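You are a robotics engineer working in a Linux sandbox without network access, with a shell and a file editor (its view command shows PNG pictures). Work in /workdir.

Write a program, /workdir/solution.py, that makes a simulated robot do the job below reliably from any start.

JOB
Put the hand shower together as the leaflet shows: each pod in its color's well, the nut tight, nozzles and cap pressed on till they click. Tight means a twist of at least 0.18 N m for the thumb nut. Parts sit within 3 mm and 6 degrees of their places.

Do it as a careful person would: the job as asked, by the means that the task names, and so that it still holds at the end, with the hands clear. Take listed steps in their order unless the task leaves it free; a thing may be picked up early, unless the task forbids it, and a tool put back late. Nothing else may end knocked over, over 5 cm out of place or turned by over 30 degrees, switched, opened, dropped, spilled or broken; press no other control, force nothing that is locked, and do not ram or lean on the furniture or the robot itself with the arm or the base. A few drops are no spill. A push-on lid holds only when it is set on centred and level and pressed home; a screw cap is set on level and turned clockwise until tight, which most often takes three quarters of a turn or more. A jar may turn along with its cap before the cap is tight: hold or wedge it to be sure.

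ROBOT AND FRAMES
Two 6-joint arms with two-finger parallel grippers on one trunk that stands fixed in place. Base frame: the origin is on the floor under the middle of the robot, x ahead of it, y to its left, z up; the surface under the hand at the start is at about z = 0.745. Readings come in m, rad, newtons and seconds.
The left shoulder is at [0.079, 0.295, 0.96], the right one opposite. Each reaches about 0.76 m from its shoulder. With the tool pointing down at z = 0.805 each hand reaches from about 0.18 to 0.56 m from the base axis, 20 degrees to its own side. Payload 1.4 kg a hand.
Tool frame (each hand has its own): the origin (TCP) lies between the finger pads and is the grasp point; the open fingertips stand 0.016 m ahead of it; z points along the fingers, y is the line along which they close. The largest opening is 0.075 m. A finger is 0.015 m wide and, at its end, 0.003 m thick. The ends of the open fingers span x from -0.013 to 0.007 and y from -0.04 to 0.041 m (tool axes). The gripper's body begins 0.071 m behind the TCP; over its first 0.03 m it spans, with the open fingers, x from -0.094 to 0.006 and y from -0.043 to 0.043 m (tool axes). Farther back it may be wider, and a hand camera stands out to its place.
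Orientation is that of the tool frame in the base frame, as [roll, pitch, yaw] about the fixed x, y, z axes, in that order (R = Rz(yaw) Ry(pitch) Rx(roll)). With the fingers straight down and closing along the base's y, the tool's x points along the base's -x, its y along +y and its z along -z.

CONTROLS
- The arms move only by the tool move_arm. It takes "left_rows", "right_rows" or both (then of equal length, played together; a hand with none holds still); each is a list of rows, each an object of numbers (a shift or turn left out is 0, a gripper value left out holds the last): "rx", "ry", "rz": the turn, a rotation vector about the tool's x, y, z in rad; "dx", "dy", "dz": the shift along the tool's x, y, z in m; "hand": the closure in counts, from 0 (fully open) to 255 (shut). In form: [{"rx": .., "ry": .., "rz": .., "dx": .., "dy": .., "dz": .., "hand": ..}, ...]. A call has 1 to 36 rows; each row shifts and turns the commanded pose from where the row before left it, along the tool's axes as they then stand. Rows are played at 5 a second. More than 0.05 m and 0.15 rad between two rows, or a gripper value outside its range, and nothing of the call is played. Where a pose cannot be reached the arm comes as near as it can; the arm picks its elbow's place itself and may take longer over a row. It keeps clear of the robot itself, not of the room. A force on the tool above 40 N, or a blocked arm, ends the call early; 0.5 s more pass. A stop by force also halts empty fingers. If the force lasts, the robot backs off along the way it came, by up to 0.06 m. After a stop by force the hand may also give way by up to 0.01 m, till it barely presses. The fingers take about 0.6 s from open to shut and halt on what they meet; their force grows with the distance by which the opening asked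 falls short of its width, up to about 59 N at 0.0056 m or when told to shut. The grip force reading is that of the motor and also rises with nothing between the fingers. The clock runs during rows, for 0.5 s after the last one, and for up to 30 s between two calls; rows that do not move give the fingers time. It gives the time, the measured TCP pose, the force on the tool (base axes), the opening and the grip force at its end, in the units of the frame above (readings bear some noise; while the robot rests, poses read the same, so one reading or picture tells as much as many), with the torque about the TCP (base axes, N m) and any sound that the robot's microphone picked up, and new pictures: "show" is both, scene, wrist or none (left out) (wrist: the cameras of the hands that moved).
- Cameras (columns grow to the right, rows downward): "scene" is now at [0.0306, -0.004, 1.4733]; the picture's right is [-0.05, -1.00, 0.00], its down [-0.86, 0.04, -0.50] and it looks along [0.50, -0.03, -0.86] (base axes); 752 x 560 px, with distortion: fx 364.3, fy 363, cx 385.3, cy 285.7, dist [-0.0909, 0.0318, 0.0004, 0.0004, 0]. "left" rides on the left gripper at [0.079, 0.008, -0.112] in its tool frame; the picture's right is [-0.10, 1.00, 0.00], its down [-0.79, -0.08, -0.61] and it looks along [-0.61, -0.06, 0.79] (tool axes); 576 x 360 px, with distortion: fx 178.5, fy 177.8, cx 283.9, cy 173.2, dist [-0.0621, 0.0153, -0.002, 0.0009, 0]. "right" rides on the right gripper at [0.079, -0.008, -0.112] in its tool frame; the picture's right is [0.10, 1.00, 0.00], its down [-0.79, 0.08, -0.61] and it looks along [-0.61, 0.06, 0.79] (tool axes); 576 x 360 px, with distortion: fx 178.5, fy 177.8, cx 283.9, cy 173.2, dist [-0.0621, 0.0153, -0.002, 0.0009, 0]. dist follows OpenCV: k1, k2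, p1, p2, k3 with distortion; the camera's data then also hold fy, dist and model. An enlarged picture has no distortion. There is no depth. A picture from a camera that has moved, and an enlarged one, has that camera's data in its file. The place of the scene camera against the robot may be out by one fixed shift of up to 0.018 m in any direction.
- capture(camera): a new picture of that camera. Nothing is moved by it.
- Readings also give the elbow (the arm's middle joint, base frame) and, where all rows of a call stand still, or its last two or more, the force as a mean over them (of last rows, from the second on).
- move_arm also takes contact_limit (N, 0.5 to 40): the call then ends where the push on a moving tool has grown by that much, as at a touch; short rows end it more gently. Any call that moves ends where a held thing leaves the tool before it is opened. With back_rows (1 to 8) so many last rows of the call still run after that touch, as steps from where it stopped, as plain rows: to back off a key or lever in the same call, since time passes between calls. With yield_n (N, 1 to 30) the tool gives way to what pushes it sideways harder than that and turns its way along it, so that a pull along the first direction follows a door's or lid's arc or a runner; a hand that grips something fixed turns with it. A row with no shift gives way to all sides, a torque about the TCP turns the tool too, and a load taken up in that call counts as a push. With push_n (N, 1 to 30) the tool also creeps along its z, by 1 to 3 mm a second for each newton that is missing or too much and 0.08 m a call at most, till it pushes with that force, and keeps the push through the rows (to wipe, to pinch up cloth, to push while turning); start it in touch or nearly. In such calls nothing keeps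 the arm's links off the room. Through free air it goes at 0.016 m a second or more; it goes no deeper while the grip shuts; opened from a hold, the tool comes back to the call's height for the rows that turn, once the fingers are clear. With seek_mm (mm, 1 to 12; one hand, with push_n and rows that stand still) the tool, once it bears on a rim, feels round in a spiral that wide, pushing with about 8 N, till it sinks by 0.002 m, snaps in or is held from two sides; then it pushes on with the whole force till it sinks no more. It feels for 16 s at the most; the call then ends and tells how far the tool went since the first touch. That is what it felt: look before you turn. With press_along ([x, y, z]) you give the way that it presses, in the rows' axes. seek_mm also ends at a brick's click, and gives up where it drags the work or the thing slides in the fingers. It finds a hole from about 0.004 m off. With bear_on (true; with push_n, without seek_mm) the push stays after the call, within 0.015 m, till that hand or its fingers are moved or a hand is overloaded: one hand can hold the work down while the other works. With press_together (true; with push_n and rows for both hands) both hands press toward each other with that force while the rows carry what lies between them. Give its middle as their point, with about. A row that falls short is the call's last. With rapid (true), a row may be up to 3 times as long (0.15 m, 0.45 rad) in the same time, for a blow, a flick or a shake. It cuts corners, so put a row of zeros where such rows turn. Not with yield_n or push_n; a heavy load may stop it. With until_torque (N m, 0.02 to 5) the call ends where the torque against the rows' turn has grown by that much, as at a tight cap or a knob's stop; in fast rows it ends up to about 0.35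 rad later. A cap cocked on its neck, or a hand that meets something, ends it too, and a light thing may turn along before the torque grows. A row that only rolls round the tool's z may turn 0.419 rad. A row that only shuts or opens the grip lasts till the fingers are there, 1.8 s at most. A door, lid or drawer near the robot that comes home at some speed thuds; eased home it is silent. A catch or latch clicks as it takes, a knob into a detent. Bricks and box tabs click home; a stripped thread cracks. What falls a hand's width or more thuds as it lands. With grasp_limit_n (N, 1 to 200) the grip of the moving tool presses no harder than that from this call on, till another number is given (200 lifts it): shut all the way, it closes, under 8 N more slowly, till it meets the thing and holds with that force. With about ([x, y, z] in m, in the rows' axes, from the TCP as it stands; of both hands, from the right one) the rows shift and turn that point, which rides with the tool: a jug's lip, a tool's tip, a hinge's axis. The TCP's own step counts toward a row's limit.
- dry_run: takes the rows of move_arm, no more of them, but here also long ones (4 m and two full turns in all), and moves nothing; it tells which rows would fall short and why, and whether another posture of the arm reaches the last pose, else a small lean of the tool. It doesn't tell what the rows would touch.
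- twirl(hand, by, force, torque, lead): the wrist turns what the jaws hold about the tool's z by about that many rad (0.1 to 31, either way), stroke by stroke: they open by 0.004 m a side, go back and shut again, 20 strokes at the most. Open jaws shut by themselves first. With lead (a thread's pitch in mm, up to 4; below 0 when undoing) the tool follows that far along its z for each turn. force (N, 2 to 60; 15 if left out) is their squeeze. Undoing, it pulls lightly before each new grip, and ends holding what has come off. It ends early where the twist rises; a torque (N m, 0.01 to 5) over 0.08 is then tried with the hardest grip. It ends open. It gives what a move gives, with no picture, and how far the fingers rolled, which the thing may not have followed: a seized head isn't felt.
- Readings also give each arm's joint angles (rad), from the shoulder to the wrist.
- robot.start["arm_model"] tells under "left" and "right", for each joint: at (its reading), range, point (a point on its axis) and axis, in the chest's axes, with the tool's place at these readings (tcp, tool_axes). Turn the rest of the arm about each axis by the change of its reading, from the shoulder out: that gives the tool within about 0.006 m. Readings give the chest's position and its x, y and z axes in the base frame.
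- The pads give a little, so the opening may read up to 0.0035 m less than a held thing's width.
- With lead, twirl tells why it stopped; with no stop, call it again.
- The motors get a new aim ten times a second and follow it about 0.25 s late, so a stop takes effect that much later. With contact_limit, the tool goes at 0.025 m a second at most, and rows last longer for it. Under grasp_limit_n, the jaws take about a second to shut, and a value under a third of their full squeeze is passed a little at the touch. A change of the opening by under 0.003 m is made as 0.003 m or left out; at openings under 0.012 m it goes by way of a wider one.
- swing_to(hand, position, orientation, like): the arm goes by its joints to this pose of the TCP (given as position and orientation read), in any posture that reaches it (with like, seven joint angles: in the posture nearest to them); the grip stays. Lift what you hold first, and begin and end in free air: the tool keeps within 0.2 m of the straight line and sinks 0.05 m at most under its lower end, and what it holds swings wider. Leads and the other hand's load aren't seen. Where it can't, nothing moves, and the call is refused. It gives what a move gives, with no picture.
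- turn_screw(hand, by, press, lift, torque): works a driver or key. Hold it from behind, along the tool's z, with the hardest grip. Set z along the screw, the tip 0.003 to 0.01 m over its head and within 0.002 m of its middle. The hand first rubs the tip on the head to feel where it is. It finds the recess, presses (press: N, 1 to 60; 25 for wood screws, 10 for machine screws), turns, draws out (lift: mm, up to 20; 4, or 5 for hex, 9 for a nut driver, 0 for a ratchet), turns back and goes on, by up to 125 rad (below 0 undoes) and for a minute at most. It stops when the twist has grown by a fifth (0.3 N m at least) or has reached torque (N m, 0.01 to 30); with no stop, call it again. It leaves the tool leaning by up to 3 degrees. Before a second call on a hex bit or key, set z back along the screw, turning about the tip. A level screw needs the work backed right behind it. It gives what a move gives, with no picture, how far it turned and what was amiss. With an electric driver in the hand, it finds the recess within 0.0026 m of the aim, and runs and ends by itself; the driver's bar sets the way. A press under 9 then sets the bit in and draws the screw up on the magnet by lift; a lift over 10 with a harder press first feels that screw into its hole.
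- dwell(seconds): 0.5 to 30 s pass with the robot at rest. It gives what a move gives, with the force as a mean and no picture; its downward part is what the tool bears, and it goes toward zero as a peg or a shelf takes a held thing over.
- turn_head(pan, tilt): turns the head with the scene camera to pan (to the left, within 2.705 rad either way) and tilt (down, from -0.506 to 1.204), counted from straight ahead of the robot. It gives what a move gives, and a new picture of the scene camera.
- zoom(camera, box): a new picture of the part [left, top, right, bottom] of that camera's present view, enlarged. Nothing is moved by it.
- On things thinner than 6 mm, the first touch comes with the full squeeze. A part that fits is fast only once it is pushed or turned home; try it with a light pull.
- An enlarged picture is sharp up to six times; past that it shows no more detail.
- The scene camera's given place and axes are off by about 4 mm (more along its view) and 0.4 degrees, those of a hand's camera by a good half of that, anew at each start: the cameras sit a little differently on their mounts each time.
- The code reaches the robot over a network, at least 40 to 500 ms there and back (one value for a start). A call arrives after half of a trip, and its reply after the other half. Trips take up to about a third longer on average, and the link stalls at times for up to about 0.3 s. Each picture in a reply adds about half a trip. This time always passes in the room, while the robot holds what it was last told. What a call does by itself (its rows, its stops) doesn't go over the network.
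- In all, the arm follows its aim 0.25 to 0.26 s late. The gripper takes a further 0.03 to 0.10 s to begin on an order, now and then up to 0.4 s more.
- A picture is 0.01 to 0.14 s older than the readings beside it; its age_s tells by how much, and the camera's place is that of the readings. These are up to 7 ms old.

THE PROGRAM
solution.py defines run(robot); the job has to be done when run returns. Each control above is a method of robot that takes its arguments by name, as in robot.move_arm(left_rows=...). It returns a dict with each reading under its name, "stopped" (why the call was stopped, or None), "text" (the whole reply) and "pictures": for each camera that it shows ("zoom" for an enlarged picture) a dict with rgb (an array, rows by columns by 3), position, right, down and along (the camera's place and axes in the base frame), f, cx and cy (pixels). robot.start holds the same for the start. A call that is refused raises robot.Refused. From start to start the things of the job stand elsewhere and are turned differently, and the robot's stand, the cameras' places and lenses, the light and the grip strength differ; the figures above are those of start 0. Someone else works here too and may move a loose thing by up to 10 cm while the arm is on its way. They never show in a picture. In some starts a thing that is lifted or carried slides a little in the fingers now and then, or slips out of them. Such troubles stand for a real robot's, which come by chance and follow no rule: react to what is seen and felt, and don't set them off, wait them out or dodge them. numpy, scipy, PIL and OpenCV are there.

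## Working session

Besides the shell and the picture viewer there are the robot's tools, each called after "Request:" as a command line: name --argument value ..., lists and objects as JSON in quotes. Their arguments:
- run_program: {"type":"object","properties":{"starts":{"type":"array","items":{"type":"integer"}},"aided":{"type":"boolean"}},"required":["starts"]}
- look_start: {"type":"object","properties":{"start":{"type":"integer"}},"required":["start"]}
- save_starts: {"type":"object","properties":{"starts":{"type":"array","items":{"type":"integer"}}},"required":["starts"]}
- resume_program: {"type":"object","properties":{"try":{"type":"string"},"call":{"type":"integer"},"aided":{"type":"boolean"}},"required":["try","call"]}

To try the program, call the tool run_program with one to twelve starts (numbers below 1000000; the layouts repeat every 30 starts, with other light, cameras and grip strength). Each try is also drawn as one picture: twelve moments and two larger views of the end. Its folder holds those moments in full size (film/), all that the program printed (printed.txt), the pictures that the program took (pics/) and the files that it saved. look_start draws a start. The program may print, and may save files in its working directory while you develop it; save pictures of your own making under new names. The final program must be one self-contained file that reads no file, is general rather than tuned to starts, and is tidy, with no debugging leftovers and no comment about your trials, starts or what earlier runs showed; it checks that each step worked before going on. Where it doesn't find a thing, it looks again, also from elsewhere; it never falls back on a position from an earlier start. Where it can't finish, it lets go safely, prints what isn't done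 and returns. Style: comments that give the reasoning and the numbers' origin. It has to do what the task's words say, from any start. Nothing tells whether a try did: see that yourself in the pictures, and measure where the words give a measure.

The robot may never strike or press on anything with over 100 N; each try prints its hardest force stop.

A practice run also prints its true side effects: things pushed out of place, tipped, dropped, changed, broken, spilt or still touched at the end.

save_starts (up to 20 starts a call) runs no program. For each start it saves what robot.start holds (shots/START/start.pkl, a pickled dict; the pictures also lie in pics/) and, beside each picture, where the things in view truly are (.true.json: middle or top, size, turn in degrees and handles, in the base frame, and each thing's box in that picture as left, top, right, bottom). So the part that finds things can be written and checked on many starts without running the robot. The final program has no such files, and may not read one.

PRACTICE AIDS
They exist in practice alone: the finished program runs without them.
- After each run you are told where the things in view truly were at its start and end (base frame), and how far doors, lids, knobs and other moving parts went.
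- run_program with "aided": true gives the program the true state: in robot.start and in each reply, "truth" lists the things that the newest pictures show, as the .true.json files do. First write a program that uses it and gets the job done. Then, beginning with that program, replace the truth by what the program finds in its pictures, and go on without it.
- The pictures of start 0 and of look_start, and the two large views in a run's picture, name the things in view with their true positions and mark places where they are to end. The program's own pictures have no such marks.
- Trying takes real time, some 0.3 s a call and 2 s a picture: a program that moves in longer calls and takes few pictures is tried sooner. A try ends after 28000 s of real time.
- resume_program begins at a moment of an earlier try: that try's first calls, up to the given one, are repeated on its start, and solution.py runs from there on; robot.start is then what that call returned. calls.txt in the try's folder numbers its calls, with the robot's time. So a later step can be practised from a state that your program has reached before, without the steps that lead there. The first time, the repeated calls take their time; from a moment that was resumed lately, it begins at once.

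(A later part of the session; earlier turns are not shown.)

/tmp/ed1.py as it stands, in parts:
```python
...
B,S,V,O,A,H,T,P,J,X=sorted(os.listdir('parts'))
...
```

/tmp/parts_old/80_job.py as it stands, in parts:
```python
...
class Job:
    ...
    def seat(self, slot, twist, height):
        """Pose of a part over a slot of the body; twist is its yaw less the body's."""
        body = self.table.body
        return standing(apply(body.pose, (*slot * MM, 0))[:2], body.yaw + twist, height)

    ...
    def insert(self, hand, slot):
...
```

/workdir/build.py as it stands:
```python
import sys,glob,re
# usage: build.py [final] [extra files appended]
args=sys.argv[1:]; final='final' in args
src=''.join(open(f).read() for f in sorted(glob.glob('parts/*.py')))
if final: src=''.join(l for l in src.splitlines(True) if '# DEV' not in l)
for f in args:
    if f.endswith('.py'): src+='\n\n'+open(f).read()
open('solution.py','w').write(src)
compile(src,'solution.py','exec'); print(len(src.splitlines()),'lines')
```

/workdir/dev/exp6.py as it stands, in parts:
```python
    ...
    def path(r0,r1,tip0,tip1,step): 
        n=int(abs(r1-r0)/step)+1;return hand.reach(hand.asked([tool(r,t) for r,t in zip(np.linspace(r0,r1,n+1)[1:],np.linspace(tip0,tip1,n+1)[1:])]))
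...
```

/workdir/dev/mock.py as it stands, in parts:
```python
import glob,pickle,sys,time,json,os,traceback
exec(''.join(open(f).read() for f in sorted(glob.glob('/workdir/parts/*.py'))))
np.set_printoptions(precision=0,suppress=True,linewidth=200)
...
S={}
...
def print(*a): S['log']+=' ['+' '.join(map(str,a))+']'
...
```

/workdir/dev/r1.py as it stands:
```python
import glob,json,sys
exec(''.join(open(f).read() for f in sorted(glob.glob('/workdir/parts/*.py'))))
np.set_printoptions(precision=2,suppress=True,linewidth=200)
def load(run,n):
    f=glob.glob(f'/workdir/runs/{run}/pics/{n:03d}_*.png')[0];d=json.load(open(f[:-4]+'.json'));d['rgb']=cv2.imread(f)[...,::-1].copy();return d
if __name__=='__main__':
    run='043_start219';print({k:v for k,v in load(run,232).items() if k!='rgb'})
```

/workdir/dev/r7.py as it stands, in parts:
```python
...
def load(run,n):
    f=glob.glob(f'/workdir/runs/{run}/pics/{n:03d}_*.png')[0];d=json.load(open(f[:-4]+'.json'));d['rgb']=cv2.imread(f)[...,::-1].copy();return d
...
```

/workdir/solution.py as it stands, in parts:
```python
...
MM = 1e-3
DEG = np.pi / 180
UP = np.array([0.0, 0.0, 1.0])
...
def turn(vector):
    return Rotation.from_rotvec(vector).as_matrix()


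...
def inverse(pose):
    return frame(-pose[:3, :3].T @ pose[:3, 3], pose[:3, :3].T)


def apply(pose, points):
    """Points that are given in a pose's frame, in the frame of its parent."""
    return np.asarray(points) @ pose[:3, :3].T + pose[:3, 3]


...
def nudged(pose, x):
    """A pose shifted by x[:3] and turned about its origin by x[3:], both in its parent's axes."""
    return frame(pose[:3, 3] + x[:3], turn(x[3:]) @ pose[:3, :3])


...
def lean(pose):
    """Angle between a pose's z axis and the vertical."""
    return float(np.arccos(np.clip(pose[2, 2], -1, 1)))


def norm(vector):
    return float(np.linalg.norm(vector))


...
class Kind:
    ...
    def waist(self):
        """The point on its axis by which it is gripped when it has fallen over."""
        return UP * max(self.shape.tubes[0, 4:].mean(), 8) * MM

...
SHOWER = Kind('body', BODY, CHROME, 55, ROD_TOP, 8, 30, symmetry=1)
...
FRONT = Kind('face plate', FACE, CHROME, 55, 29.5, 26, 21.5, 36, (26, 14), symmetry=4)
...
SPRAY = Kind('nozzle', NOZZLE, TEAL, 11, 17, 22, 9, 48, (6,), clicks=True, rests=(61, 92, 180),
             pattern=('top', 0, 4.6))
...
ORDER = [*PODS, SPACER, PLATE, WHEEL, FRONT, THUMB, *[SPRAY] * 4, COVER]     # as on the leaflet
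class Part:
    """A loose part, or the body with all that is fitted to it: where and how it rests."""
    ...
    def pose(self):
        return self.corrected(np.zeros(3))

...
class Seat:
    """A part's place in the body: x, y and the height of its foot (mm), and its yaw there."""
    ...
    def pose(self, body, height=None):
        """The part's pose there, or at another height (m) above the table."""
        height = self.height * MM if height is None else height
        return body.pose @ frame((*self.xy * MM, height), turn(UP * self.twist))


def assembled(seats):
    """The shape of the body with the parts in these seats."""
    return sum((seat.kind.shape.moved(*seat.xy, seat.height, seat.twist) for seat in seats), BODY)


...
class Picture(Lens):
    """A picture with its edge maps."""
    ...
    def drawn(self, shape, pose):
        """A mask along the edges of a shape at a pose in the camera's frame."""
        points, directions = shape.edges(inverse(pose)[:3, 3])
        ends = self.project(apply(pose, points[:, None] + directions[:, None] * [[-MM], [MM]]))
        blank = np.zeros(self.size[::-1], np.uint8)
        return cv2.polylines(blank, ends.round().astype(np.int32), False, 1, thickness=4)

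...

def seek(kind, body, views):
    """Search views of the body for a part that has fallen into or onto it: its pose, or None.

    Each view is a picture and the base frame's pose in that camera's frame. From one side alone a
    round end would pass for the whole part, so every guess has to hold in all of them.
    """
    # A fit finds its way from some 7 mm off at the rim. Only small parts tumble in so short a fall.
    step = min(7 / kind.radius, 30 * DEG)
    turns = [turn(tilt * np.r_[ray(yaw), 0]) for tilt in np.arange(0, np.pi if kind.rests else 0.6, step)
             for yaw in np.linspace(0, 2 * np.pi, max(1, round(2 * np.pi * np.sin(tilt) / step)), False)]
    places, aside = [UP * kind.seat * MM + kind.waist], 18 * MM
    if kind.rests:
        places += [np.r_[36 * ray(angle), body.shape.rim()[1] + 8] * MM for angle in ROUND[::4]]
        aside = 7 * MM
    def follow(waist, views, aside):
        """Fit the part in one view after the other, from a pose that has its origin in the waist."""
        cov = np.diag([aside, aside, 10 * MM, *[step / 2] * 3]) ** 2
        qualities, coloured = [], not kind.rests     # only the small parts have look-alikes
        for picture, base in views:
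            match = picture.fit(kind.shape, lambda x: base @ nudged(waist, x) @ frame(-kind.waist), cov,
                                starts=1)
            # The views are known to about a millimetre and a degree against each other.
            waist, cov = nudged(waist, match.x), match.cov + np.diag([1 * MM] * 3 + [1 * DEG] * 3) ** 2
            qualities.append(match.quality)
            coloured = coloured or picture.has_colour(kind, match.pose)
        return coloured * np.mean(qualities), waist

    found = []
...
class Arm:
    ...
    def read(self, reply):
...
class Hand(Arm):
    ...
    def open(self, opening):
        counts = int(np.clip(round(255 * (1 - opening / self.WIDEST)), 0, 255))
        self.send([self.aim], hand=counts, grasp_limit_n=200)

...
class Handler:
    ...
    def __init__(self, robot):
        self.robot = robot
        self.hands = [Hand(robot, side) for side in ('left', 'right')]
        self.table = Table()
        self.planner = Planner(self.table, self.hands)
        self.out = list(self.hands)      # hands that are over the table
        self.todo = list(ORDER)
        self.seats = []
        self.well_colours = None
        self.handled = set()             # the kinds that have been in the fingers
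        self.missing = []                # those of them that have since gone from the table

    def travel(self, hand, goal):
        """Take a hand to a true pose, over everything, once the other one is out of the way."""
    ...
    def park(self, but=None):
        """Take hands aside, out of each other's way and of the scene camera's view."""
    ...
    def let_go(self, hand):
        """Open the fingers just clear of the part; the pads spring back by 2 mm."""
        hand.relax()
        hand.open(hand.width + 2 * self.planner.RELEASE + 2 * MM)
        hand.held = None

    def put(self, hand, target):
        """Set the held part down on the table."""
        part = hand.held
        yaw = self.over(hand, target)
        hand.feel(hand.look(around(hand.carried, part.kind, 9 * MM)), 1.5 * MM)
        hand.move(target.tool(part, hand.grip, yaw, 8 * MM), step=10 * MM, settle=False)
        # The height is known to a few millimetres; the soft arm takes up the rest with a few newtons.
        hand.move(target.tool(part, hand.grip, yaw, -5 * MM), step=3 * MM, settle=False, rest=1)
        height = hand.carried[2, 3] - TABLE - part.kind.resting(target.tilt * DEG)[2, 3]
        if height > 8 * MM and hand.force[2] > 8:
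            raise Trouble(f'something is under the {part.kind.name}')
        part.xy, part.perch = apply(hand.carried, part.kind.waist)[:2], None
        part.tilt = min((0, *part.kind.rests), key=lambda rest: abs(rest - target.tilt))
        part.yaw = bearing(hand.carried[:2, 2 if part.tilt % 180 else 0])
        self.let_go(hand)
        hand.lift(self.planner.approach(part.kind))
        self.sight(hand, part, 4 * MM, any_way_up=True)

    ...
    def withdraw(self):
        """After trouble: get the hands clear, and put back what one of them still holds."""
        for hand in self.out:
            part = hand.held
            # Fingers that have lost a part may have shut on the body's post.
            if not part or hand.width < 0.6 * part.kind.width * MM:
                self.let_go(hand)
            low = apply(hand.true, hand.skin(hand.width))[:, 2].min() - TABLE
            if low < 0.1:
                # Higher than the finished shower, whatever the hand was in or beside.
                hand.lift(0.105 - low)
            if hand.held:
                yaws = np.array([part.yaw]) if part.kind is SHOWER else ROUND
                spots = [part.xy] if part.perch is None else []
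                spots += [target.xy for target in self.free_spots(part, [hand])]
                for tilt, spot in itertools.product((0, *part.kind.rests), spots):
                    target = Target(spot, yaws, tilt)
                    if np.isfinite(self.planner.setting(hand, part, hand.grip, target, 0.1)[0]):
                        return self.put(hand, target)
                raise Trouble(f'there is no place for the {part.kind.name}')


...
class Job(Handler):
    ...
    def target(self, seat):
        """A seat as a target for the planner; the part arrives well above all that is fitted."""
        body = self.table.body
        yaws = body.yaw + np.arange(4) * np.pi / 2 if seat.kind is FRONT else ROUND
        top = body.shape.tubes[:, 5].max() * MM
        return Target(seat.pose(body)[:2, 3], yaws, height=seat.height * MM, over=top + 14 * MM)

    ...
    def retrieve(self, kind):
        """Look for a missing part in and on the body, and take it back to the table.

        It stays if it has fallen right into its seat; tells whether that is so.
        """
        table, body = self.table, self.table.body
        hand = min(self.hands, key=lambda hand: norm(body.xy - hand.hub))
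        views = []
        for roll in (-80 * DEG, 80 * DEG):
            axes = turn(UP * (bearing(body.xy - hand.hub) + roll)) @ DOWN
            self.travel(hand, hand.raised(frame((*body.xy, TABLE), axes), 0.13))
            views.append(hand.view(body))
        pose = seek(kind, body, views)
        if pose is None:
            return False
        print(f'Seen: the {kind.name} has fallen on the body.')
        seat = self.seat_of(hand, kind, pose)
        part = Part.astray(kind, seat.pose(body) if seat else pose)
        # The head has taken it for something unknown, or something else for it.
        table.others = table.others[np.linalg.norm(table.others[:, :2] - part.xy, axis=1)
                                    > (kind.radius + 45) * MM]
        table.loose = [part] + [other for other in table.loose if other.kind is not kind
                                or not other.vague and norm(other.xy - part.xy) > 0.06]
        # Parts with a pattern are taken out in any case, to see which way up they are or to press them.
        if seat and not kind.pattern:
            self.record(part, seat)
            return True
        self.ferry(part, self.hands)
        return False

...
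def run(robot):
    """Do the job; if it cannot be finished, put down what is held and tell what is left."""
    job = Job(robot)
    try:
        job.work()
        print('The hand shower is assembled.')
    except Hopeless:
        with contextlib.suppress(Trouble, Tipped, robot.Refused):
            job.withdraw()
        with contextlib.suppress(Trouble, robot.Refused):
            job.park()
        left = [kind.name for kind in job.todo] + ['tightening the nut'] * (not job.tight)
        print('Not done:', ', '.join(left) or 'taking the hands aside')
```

View /tmp/s234.png

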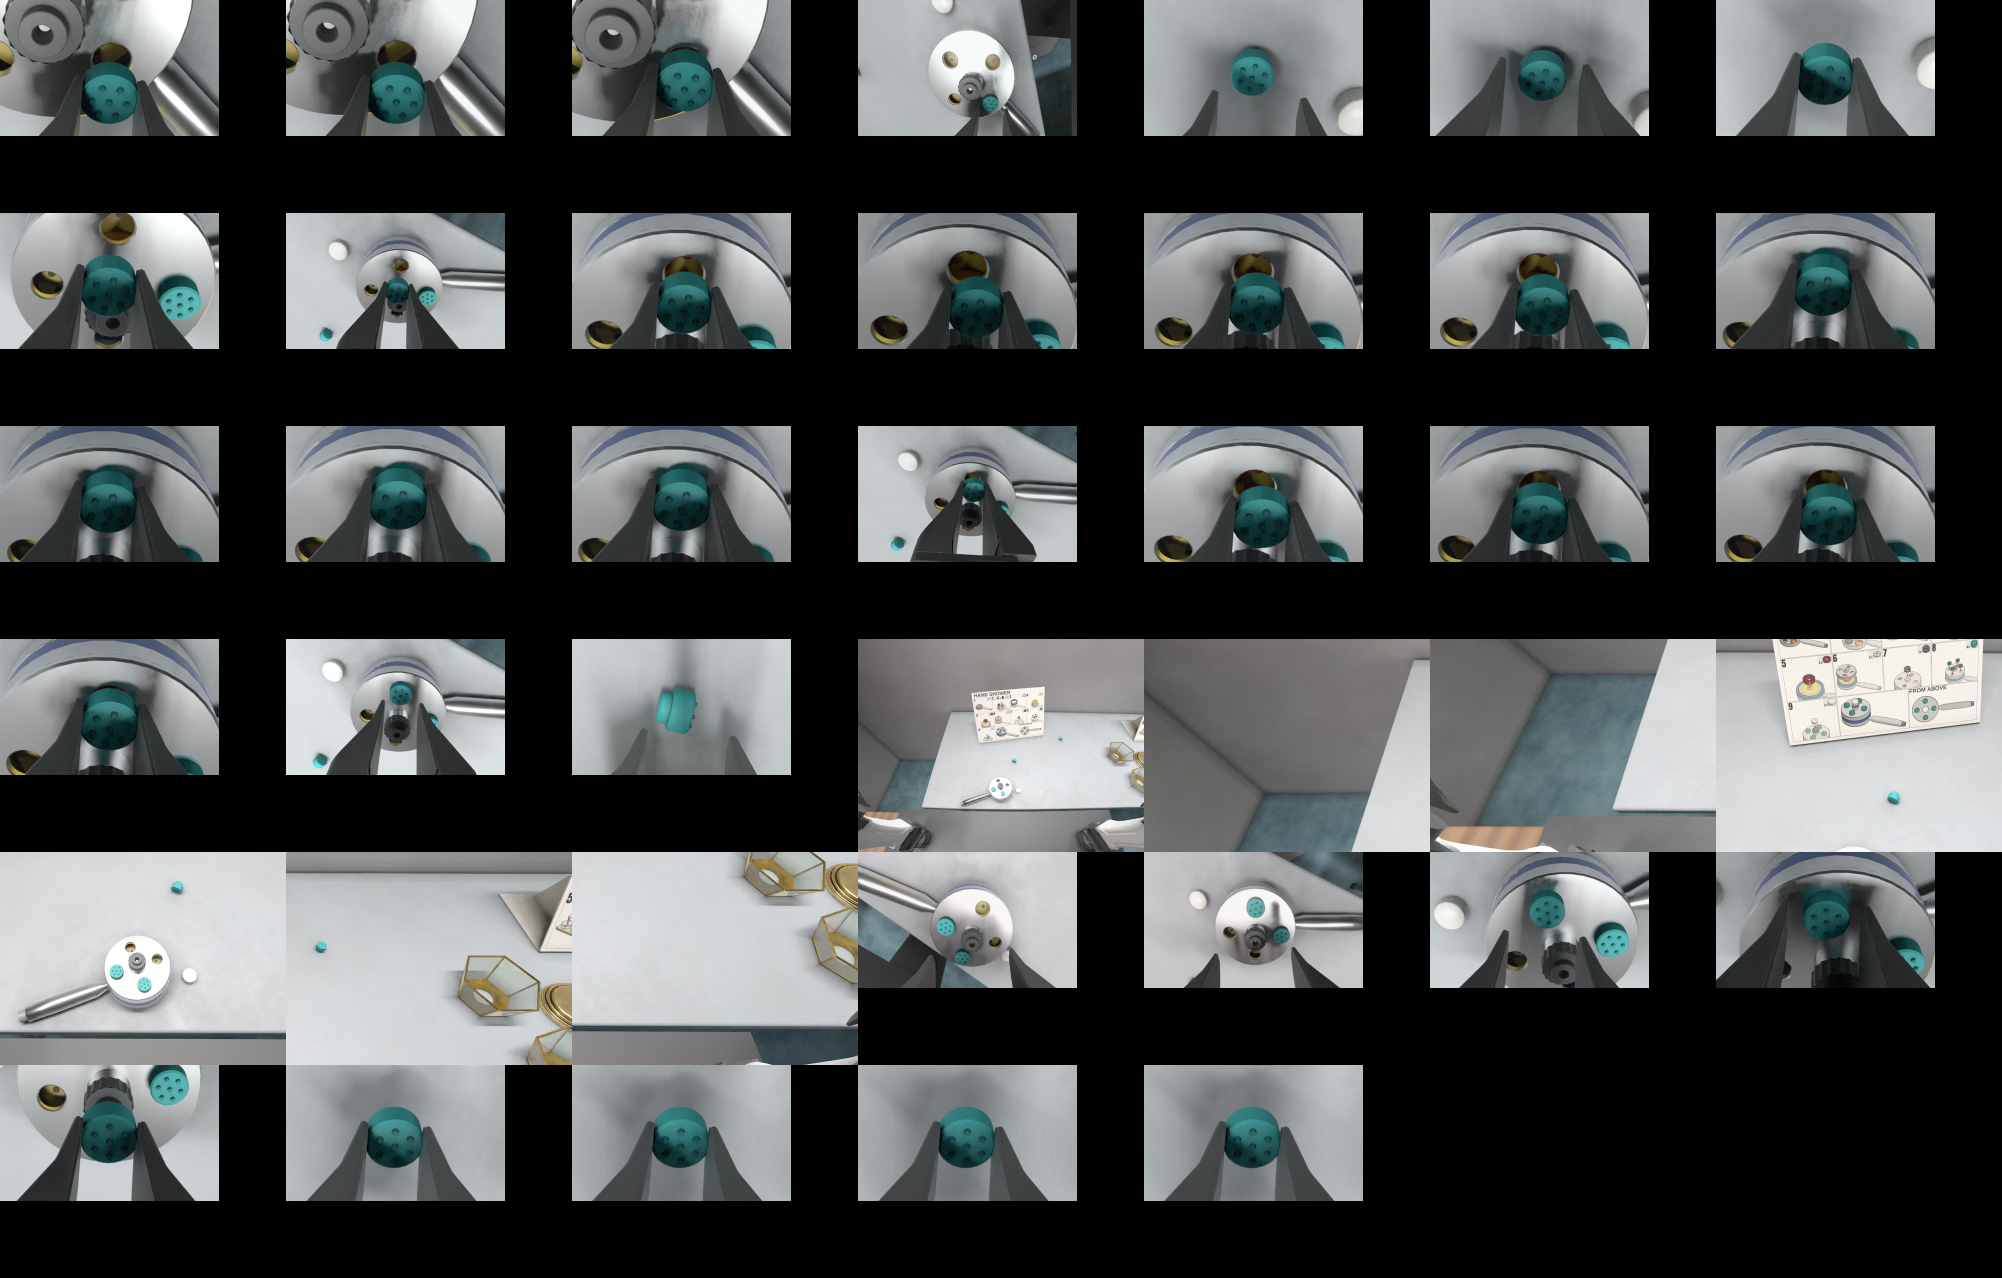

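```bash
cd /workdir && cat > /tmp/fix17.py <<'EOF'
import glob
def sub(a,b):
    hits=[f for f in glob.glob('/workdir/parts/*.py') if a in open(f).read()]
    assert len(hits)==1 and open(hits[0]).read().count(a)==1,(a,hits)
    s=open(hits[0]).read(); open(hits[0],'w').write(s.replace(a,b))
sub('def seek(kind, body, views):','def seek(kind, body, views, fitted=()):')
sub("""    round end would pass for the whole part, so every guess has to hold in all of them.
""","""    round end would pass for the whole part, so every guess has to hold in all of them. `fitted`
    are the poses of the parts of this kind that are in their seats, and so are not the one sought.
""")
sub("""        return coloured * np.mean(qualities), waist
""","""        apart = all(norm(waist[:3, 3] - apply(pose, kind.waist)) > kind.radius * MM for pose in fitted)
        return apart * coloured * np.mean(qualities), waist
""")
sub("""        pose = seek(kind, body, views)
""","""        pose = seek(kind, body, views, [seat.pose(body) for seat in self.seats if seat.kind is kind])
""")
sub("""        self.missing = []                # those of them that have since gone from the table
""","""        self.missing = []                # those of them that have since gone from the table
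        self.bumps = []                  # where the held part has come to bear above the table
""")
sub("""        hand.open(hand.width + 2 * self.planner.RELEASE + 2 * MM)
        hand.held = None
""","""        hand.open(hand.width + 2 * self.planner.RELEASE + 2 * MM)
        hand.held, self.bumps = None, []
""")
sub("""        if height > 8 * MM and hand.force[2] > 8:
            raise""","""        # If it bears too early at a second place as well, it is the reckoned height that is wrong.
        if height > 8 * MM and hand.force[2] > 8 and not self.bumps:
            self.bumps.append(target.xy)
            raise""")
sub("""                for tilt, spot in itertools.product((0, *part.kind.rests), spots):
""","""                spots.sort(key=lambda spot: any(norm(spot - bump) < 0.03 for bump in self.bumps))
                for tilt, spot in itertools.product((0, *part.kind.rests), spots):
""")
sub("""        with contextlib.suppress(Trouble, Tipped, robot.Refused):
            job.withdraw()
        with contextlib.suppress(Trouble, robot.Refused):
            job.park()
""","""        # The first place that is tried for a held part may turn out to be taken.
        for step in (job.withdraw, job.withdraw, job.park):
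            with contextlib.suppress(Trouble, Tipped, robot.Refused):
                step()
""")
EOF
python3 /tmp/fix17.py && python3 build.py final && diff old/solution_c16.py solution.py; awk 'length>110' solution.py | head -3; grep -n "def pose" -A6 solution.py | head -40; grep -n "waist" solution.py | head -8
cat > /tmp/t17.py <<'EOF'
import sys; sys.path.insert(0,'/workdir')
import numpy as np, solution as S
body=S.Part(S.SHOWER,(0.3,0.0),0.3)
seats=[S.Seat(S.SPRAY,np.array([35.,0.]),S.SPRAY.seat)]
fitted=[s.pose(body) for s in seats]
print(S.apply(fitted[0],S.SPRAY.waist), S.SPRAY.radius)
class M: pass
class Pic:
    def fit(self,shape,f,cov,starts=1):
        m=M(); m.x=np.zeros(6); m.cov=cov; m.pose=f(m.x)
        m.quality=0.9*(np.linalg.norm(m.pose[:3,3]-fitted[0][:3,3])<0.012); return m
    def has_colour(self,k,p): return True
body.shape=S.assembled(seats)
v=[(Pic(),np.eye(4))]*2
print('without',S.seek(S.SPRAY,body,v) is not None,'with',S.seek(S.SPRAY,body,v,fitted))
EOF
(timeout 60 ./py /tmp/t17.py) & (timeout 70 ./py dev/mock.py 13 | tail -4); wait; md5sum solution.py
```

```text
2315 lines
657c657
< def seek(kind, body, views):
---
> def seek(kind, body, views, fitted=()):
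661c661,662
<     round end would pass for the whole part, so every guess has to hold in all of them.
---
>     round end would pass for the whole part, so every guess has to hold in all of them. `fitted`
>     are the poses of the parts of this kind that are in their seats, and so are not the one sought.
683c684,685
<         return coloured * np.mean(qualities), waist
---
>         apart = all(norm(waist[:3, 3] - apply(pose, kind.waist)) > kind.radius * MM for pose in fitted)
>         return apart * coloured * np.mean(qualities), waist
1609a1612
>         self.bumps = []                  # where the held part has come to bear above the table
1757c1760
<         hand.held = None
---
>         hand.held, self.bumps = None, []
1768c1771,1773
<         if height > 8 * MM and hand.force[2] > 8:
---
>         # If it bears too early at a second place as well, it is the reckoned height that is wrong.
>         if height > 8 * MM and hand.force[2] > 8 and not self.bumps:
>             self.bumps.append(target.xy)
1870a1876
>                 spots.sort(key=lambda spot: any(norm(spot - bump) < 0.03 for bump in self.bumps))
2165c2171
<         pose = seek(kind, body, views)
---
>         pose = seek(kind, body, views, [seat.pose(body) for seat in self.seats if seat.kind is kind])
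2304,2307c2310,2313
<         with contextlib.suppress(Trouble, Tipped, robot.Refused):
<             job.withdraw()
<         with contextlib.suppress(Trouble, robot.Refused):
<             job.park()
---
>         # The first place that is tried for a held part may turn out to be taken.
>         for step in (job.withdraw, job.withdraw, job.park):
>             with contextlib.suppress(Trouble, Tipped, robot.Refused):
>                 step()
342:    def pose(self):
343-        return self.corrected(np.zeros(3))
344-
345-    def stances(self):
346-        """The part in all the ways in which it may have come to rest here."""
347-        return [Part(self.kind, self.xy, yaw, tilt) for tilt in (0, *self.kind.rests)
348-                for yaw in (ROUND if tilt % 180 else (0,))]
--
365:    def pose(self, body, height=None):
366-        """The part's pose there, or at another height (m) above the table."""
367-        height = self.height * MM if height is None else height
368-        return body.pose @ frame((*self.xy * MM, height), turn(UP * self.twist))
369-
370-
371-def assembled(seats):
--
780:        def pose_of(x):
781-            # The camera's height is not exact either: things seem nearer or farther than they are.
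782-            farther = x[3] * (np.r_[part.xy, TABLE] - self.eye)
783-            return inverse(self.pose) @ shifted(part.corrected(x), farther)
784-
785-        match = self.fit(part.shape, pose_of, np.diag([doubt, doubt, 4 * DEG, 0.012]) ** 2, starts=1)
786-        part.xy, part.yaw = part.xy + match.x[:2], part.yaw + match.x[2]
--
1265:        def pose_of(x):
1266-            return inverse(self.truly(self.pose, self.error + x[3:]) @ self.mount) @ part.corrected(x)
1267-
1268-        # Work on the body can turn it by several degrees, which the coarse search does not cover.
1269-        hops = np.outer((-10, -5, 5, 10), np.eye(9)[2]) * DEG if part.kind.symmetry else ()
1270-        return picture.fit(part.shape, pose_of, cov, *screens, hops=hops)
1271-
269:    def waist(self):
274:        """Its pose when it has tipped toward x by `tilt`, with its waist over the origin."""
277:        return frame((-axes[0] @ self.waist, 0, -lowest * MM), axes)
327:        part = cls(kind, apply(pose, kind.waist)[:2], bearing(pose[:2, 2]), lean(pose) / DEG)
668:    places, aside = [UP * kind.seat * MM + kind.waist], 18 * MM
673:    def follow(waist, views, aside):
674:        """Fit the part in one view after the other, from a pose that has its origin in the waist."""
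678:            match = picture.fit(kind.shape, lambda x: base @ nudged(waist, x) @ frame(-kind.waist), cov,
[0.33343678 0.01034321 0.80365   ] 11
without True with [[ 0.95533649  0.25592801  0.1477601   0.33281847]
 [ 0.29552021 -0.82734567 -0.47766824  0.01572589]
 [ 0.          0.5        -0.8660254   0.78422317]
 [ 0.          0.          0.          1.        ]]
13 robot 923s cpu 31s body [370. -15.]  ora:r0 thu:r0 bod:r24 whi:l0 bla:l0 ora:r0 spa:l0 spr:l0 rot:l0 fac:r0 thu:r0 [The thumb nut is tight: 0.30 N m.] noz:r0 [The nozzle is seen to be home.] noz:l46 noz:r0 [The nozzle is seen to be home.] noz:r40 noz:r0 [The nozzle is seen to be home.] noz:r40 noz:r0 [The nozzle is seen to be home.] cap:r0 [The cap is seen to be home.] [The hand shower is assembled.]
e8357190ac5afa26c9fecd671a26601d  solution.py
```

```bash
cd /workdir && cat > /tmp/fix18.py <<'EOF'
import glob
def sub(a,b):
    hits=[f for f in glob.glob('/workdir/parts/*.py') if a in open(f).read()]
    assert len(hits)==1 and open(hits[0]).read().count(a)==1,(a,hits)
    s=open(hits[0]).read(); open(hits[0],'w').write(s.replace(a,b))
sub("""        apart = all(norm(waist[:3, 3] - apply(pose, kind.waist)) > kind.radius * MM for pose in fitted)
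""","""        # Even a part that lies on its side comes no nearer to a fitted one than about 1.5 radii.
        apart = all(norm(waist[:2, 3] - pose[:2, 3]) > 1.4 * kind.radius * MM for pose in fitted)
""")
EOF
python3 /tmp/fix18.py && python3 build.py final && timeout 40 ./py /tmp/t17.py; grep -n "    def view" -A14 solution.py; grep -n "^class Picture" -A16 solution.py; grep -n "    def look" -A12 solution.py; grep -n "    def fit" -A8 solution.py; cat runs/047_start234/pics/538_zoom.json; sed -n 1,14p dev/r6.py
```

```text
2316 lines
[0.33343678 0.01034321 0.80365   ] 11
without True with None
1302:    def view(self, body):
1303-        """A picture in which only the edges of what is no part of the body count, and its base frame."""
1304-        self.open(self.WIDEST)
1305-        body.doubt = 5 * MM
1306-        picture = self.look(around(body.pose, SHOWER, 30 * MM))
1307-        # What lies on the body may hide too much of it; then the readings alone have to do.
1308-        self.measure(picture, body)
1309-        base = inverse(self.true @ self.mount)
1310-        picture.erase(self.screens(picture, with_held=False)[1])
1311-        picture.erase(picture.drawn(body.shape, base @ body.pose))
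1312-        return picture, base
1313-
1314-    def feel(self, picture, doubt, scenery=None):
1315-        """Fit the held part: corrects how it sits in the fingers. Tells if it was found."""
1316-        screens = self.screens(picture, with_held=False, scenery=scenery)
477:class Picture(Lens):
478-    """A picture with its edge maps."""
479-
480-    def __init__(self, data):
481-        super().__init__(data)
482-        self.rgb = np.asarray(data['rgb'], np.float32)
483-        smooth = cv2.GaussianBlur(self.rgb, (0, 0), 1.0)
484-        self.slopes = [cv2.Sobel(smooth, cv2.CV_32F, 1 - axis, axis, scale=1 / 8) for axis in (0, 1)]
485-        xx, yy, xy = ((self.slopes[a] * self.slopes[b]).sum(2) for a, b in ((0, 0), (1, 1), (0, 1)))
486-        # Most pixels show flat surfaces, so the typical slope measures the grain.
487-        self.faint = max(1.5, 2.2 * float(np.sqrt(np.percentile(xx + yy, 40))))
488-        # Edge direction as a doubled angle; its length saturates at 1 for clear edges.
489-        self.grain = np.dstack([xx - yy, 2 * xy]) / (xx + yy + (1.5 * self.faint) ** 2)[..., None]
490-
491-    @staticmethod
492-    def sample(image, pixels):
493-        """An image's values at pixels, interpolated; one row for each pixel or list of pixels."""
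1213:    def look(self, points):
1214-        """An enlarged picture round some points (base frame)."""
1215-        # The errors change with posture and load, and a little with every move (the gears' backlash).
1216-        moved = min(1.0, norm((self.q - self.looked_from)[1:5]))
1217-        load = abs(self.force[2] - self.looked_under[2])
1218-        self.mistrust((0.2 + 5 * moved) * MM, (0.3 + 3.5 * moved + 0.4 * load) * MM,
1219-                      (0.05 + 0.7 * moved + 0.04 * load) * DEG)
1220-        self.looked_from, self.looked_under = self.q, self.force
1221-        box = self.lens.box(apply(inverse(self.true @ self.mount), points))
1222-        picture = Picture(self.listen(self.robot.zoom(camera=self.side, box=box))['pictures']['zoom'])
1223-        self.pose = picture.pose @ inverse(self.given_mount)
1224-        return picture
1225-
577:    def fit(self, shape, pose_of, cov, hidden=None, blind=None, starts=3, hops=()):
578-        """Fit a shape to the picture.
579-
580-        pose_of(x) is the shape's pose in the camera's frame for the unknowns x, which are
581-        expected near 0 with covariance `cov`. hidden(pose, points) tells which edge points other
582-        things cover; `blind` marks pixels whose edges belong to other things. The fit is begun
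583-        from the best `starts` places of a coarse search, and again at `hops` from its result.
584-        """
585-        prior = np.linalg.inv(cov)
{"position": [0.3441, 0.0703, 0.9862], "right": [0.6552, -0.7544, 0.0381], "down": [-0.5926, -0.4822, 0.6452], "along": [-0.4684, -0.4453, -0.7631], "f": 399.5, "cx": 301.7, "cy": 312.1, "age_s": 0.025}exec(open('/workdir/dev/r1.py').read().split("if __name__")[0])
import os,re
say=lambda *a:None
def surveys(run):
    fs=sorted(glob.glob(f'/workdir/runs/{run}/pics/*.png'),key=lambda f:int(os.path.basename(f).split('_')[0]))
    ids=[(int(os.path.basename(f).split('_')[0]),os.path.basename(f).split('_')[1][:-4]) for f in fs]
    out=[]
    for i,(n,k) in enumerate(ids):
        if k=='scene' and n>0:
            t=[];m=n+1
            for a,b in ids[i+1:]:
                if b!='zoom' or a!=m: break
                t.append(a);m+=1
            out.append(t)
```

```bash
cd /workdir && cat > /tmp/t18.py <<'EOF'
import sys,json; sys.path.insert(0,'/workdir')
import numpy as np, solution as S
from PIL import Image
from solution import *
body=Part(SHOWER,(0.277,0.010),109*DEG)
R=turn(UP*body.yaw)[:2,:2]
seats=[Seat(k,np.zeros(2),k.seat) for k in ORDER[3:8]]
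for s in seats:
    if s.kind is FRONT: s.twist=np.pi
noz=np.array([0.265,0.043])-body.xy
first=R.T@noz/MM
second=R.T@(turn(UP*90*DEG)[:2,:2]@noz)/MM
seats+=[Seat(SPRAY,first,SPRAY.seat),Seat(SPRAY,second,SPRAY.seat)]
body.shape=assembled(seats)
views=[]
for n in (538,541):
    d=json.load(open(f'/workdir/runs/047_start234/pics/{n}_zoom.json')); d['rgb']=np.array(Image.open(f'/workdir/runs/047_start234/pics/{n}_zoom.png').convert('RGB'))
    p=Picture(d); b0=inverse(p.pose)@body.pose
    cov=np.diag([12*MM]*3+[4*DEG]*3)**2
    m=p.fit(body.shape,lambda x:nudged(b0,x),cov,starts=6)
    base=m.pose@inverse(body.pose); print(n,'body fit',round(m.quality,2))
    views.append((p,base))
fitted=[s.pose(body) for s in seats if s.kind is SPRAY]
for erase in (0,1):
    if erase:
        for p,base in views: p.erase(p.drawn(body.shape,base@body.pose))
    if int(sys.argv[1])==erase:
      for f in ((),fitted):
        r=seek(SPRAY,body,views,f); print('erased',erase,'fitted',len(f),None if r is None else (r[:3,3].round(4),round(lean(r)/DEG)),flush=True)
print([f[:3,3].round(4) for f in fitted])
EOF
(timeout 100 ./py /tmp/t18.py 0 > /tmp/o0 2>&1) & (timeout 100 ./py /tmp/t18.py 1 >/tmp/o1 2>&1); wait; cat /tmp/o0 /tmp/o1
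```

```text
538 body fit 0.6
541 body fit 0.58
erased 0 fitted 0 (array([0.2649, 0.0428, 0.7932]), 1)
erased 0 fitted 2 (array([0.3089, 0.0238, 0.7624]), 25)
[array([0.265, 0.043, 0.793]), array([ 0.244, -0.002,  0.793])]
538 body fit 0.6
541 body fit 0.58
erased 1 fitted 0 None
erased 1 fitted 2 None
[array([0.265, 0.043, 0.793]), array([ 0.244, -0.002,  0.793])]
```

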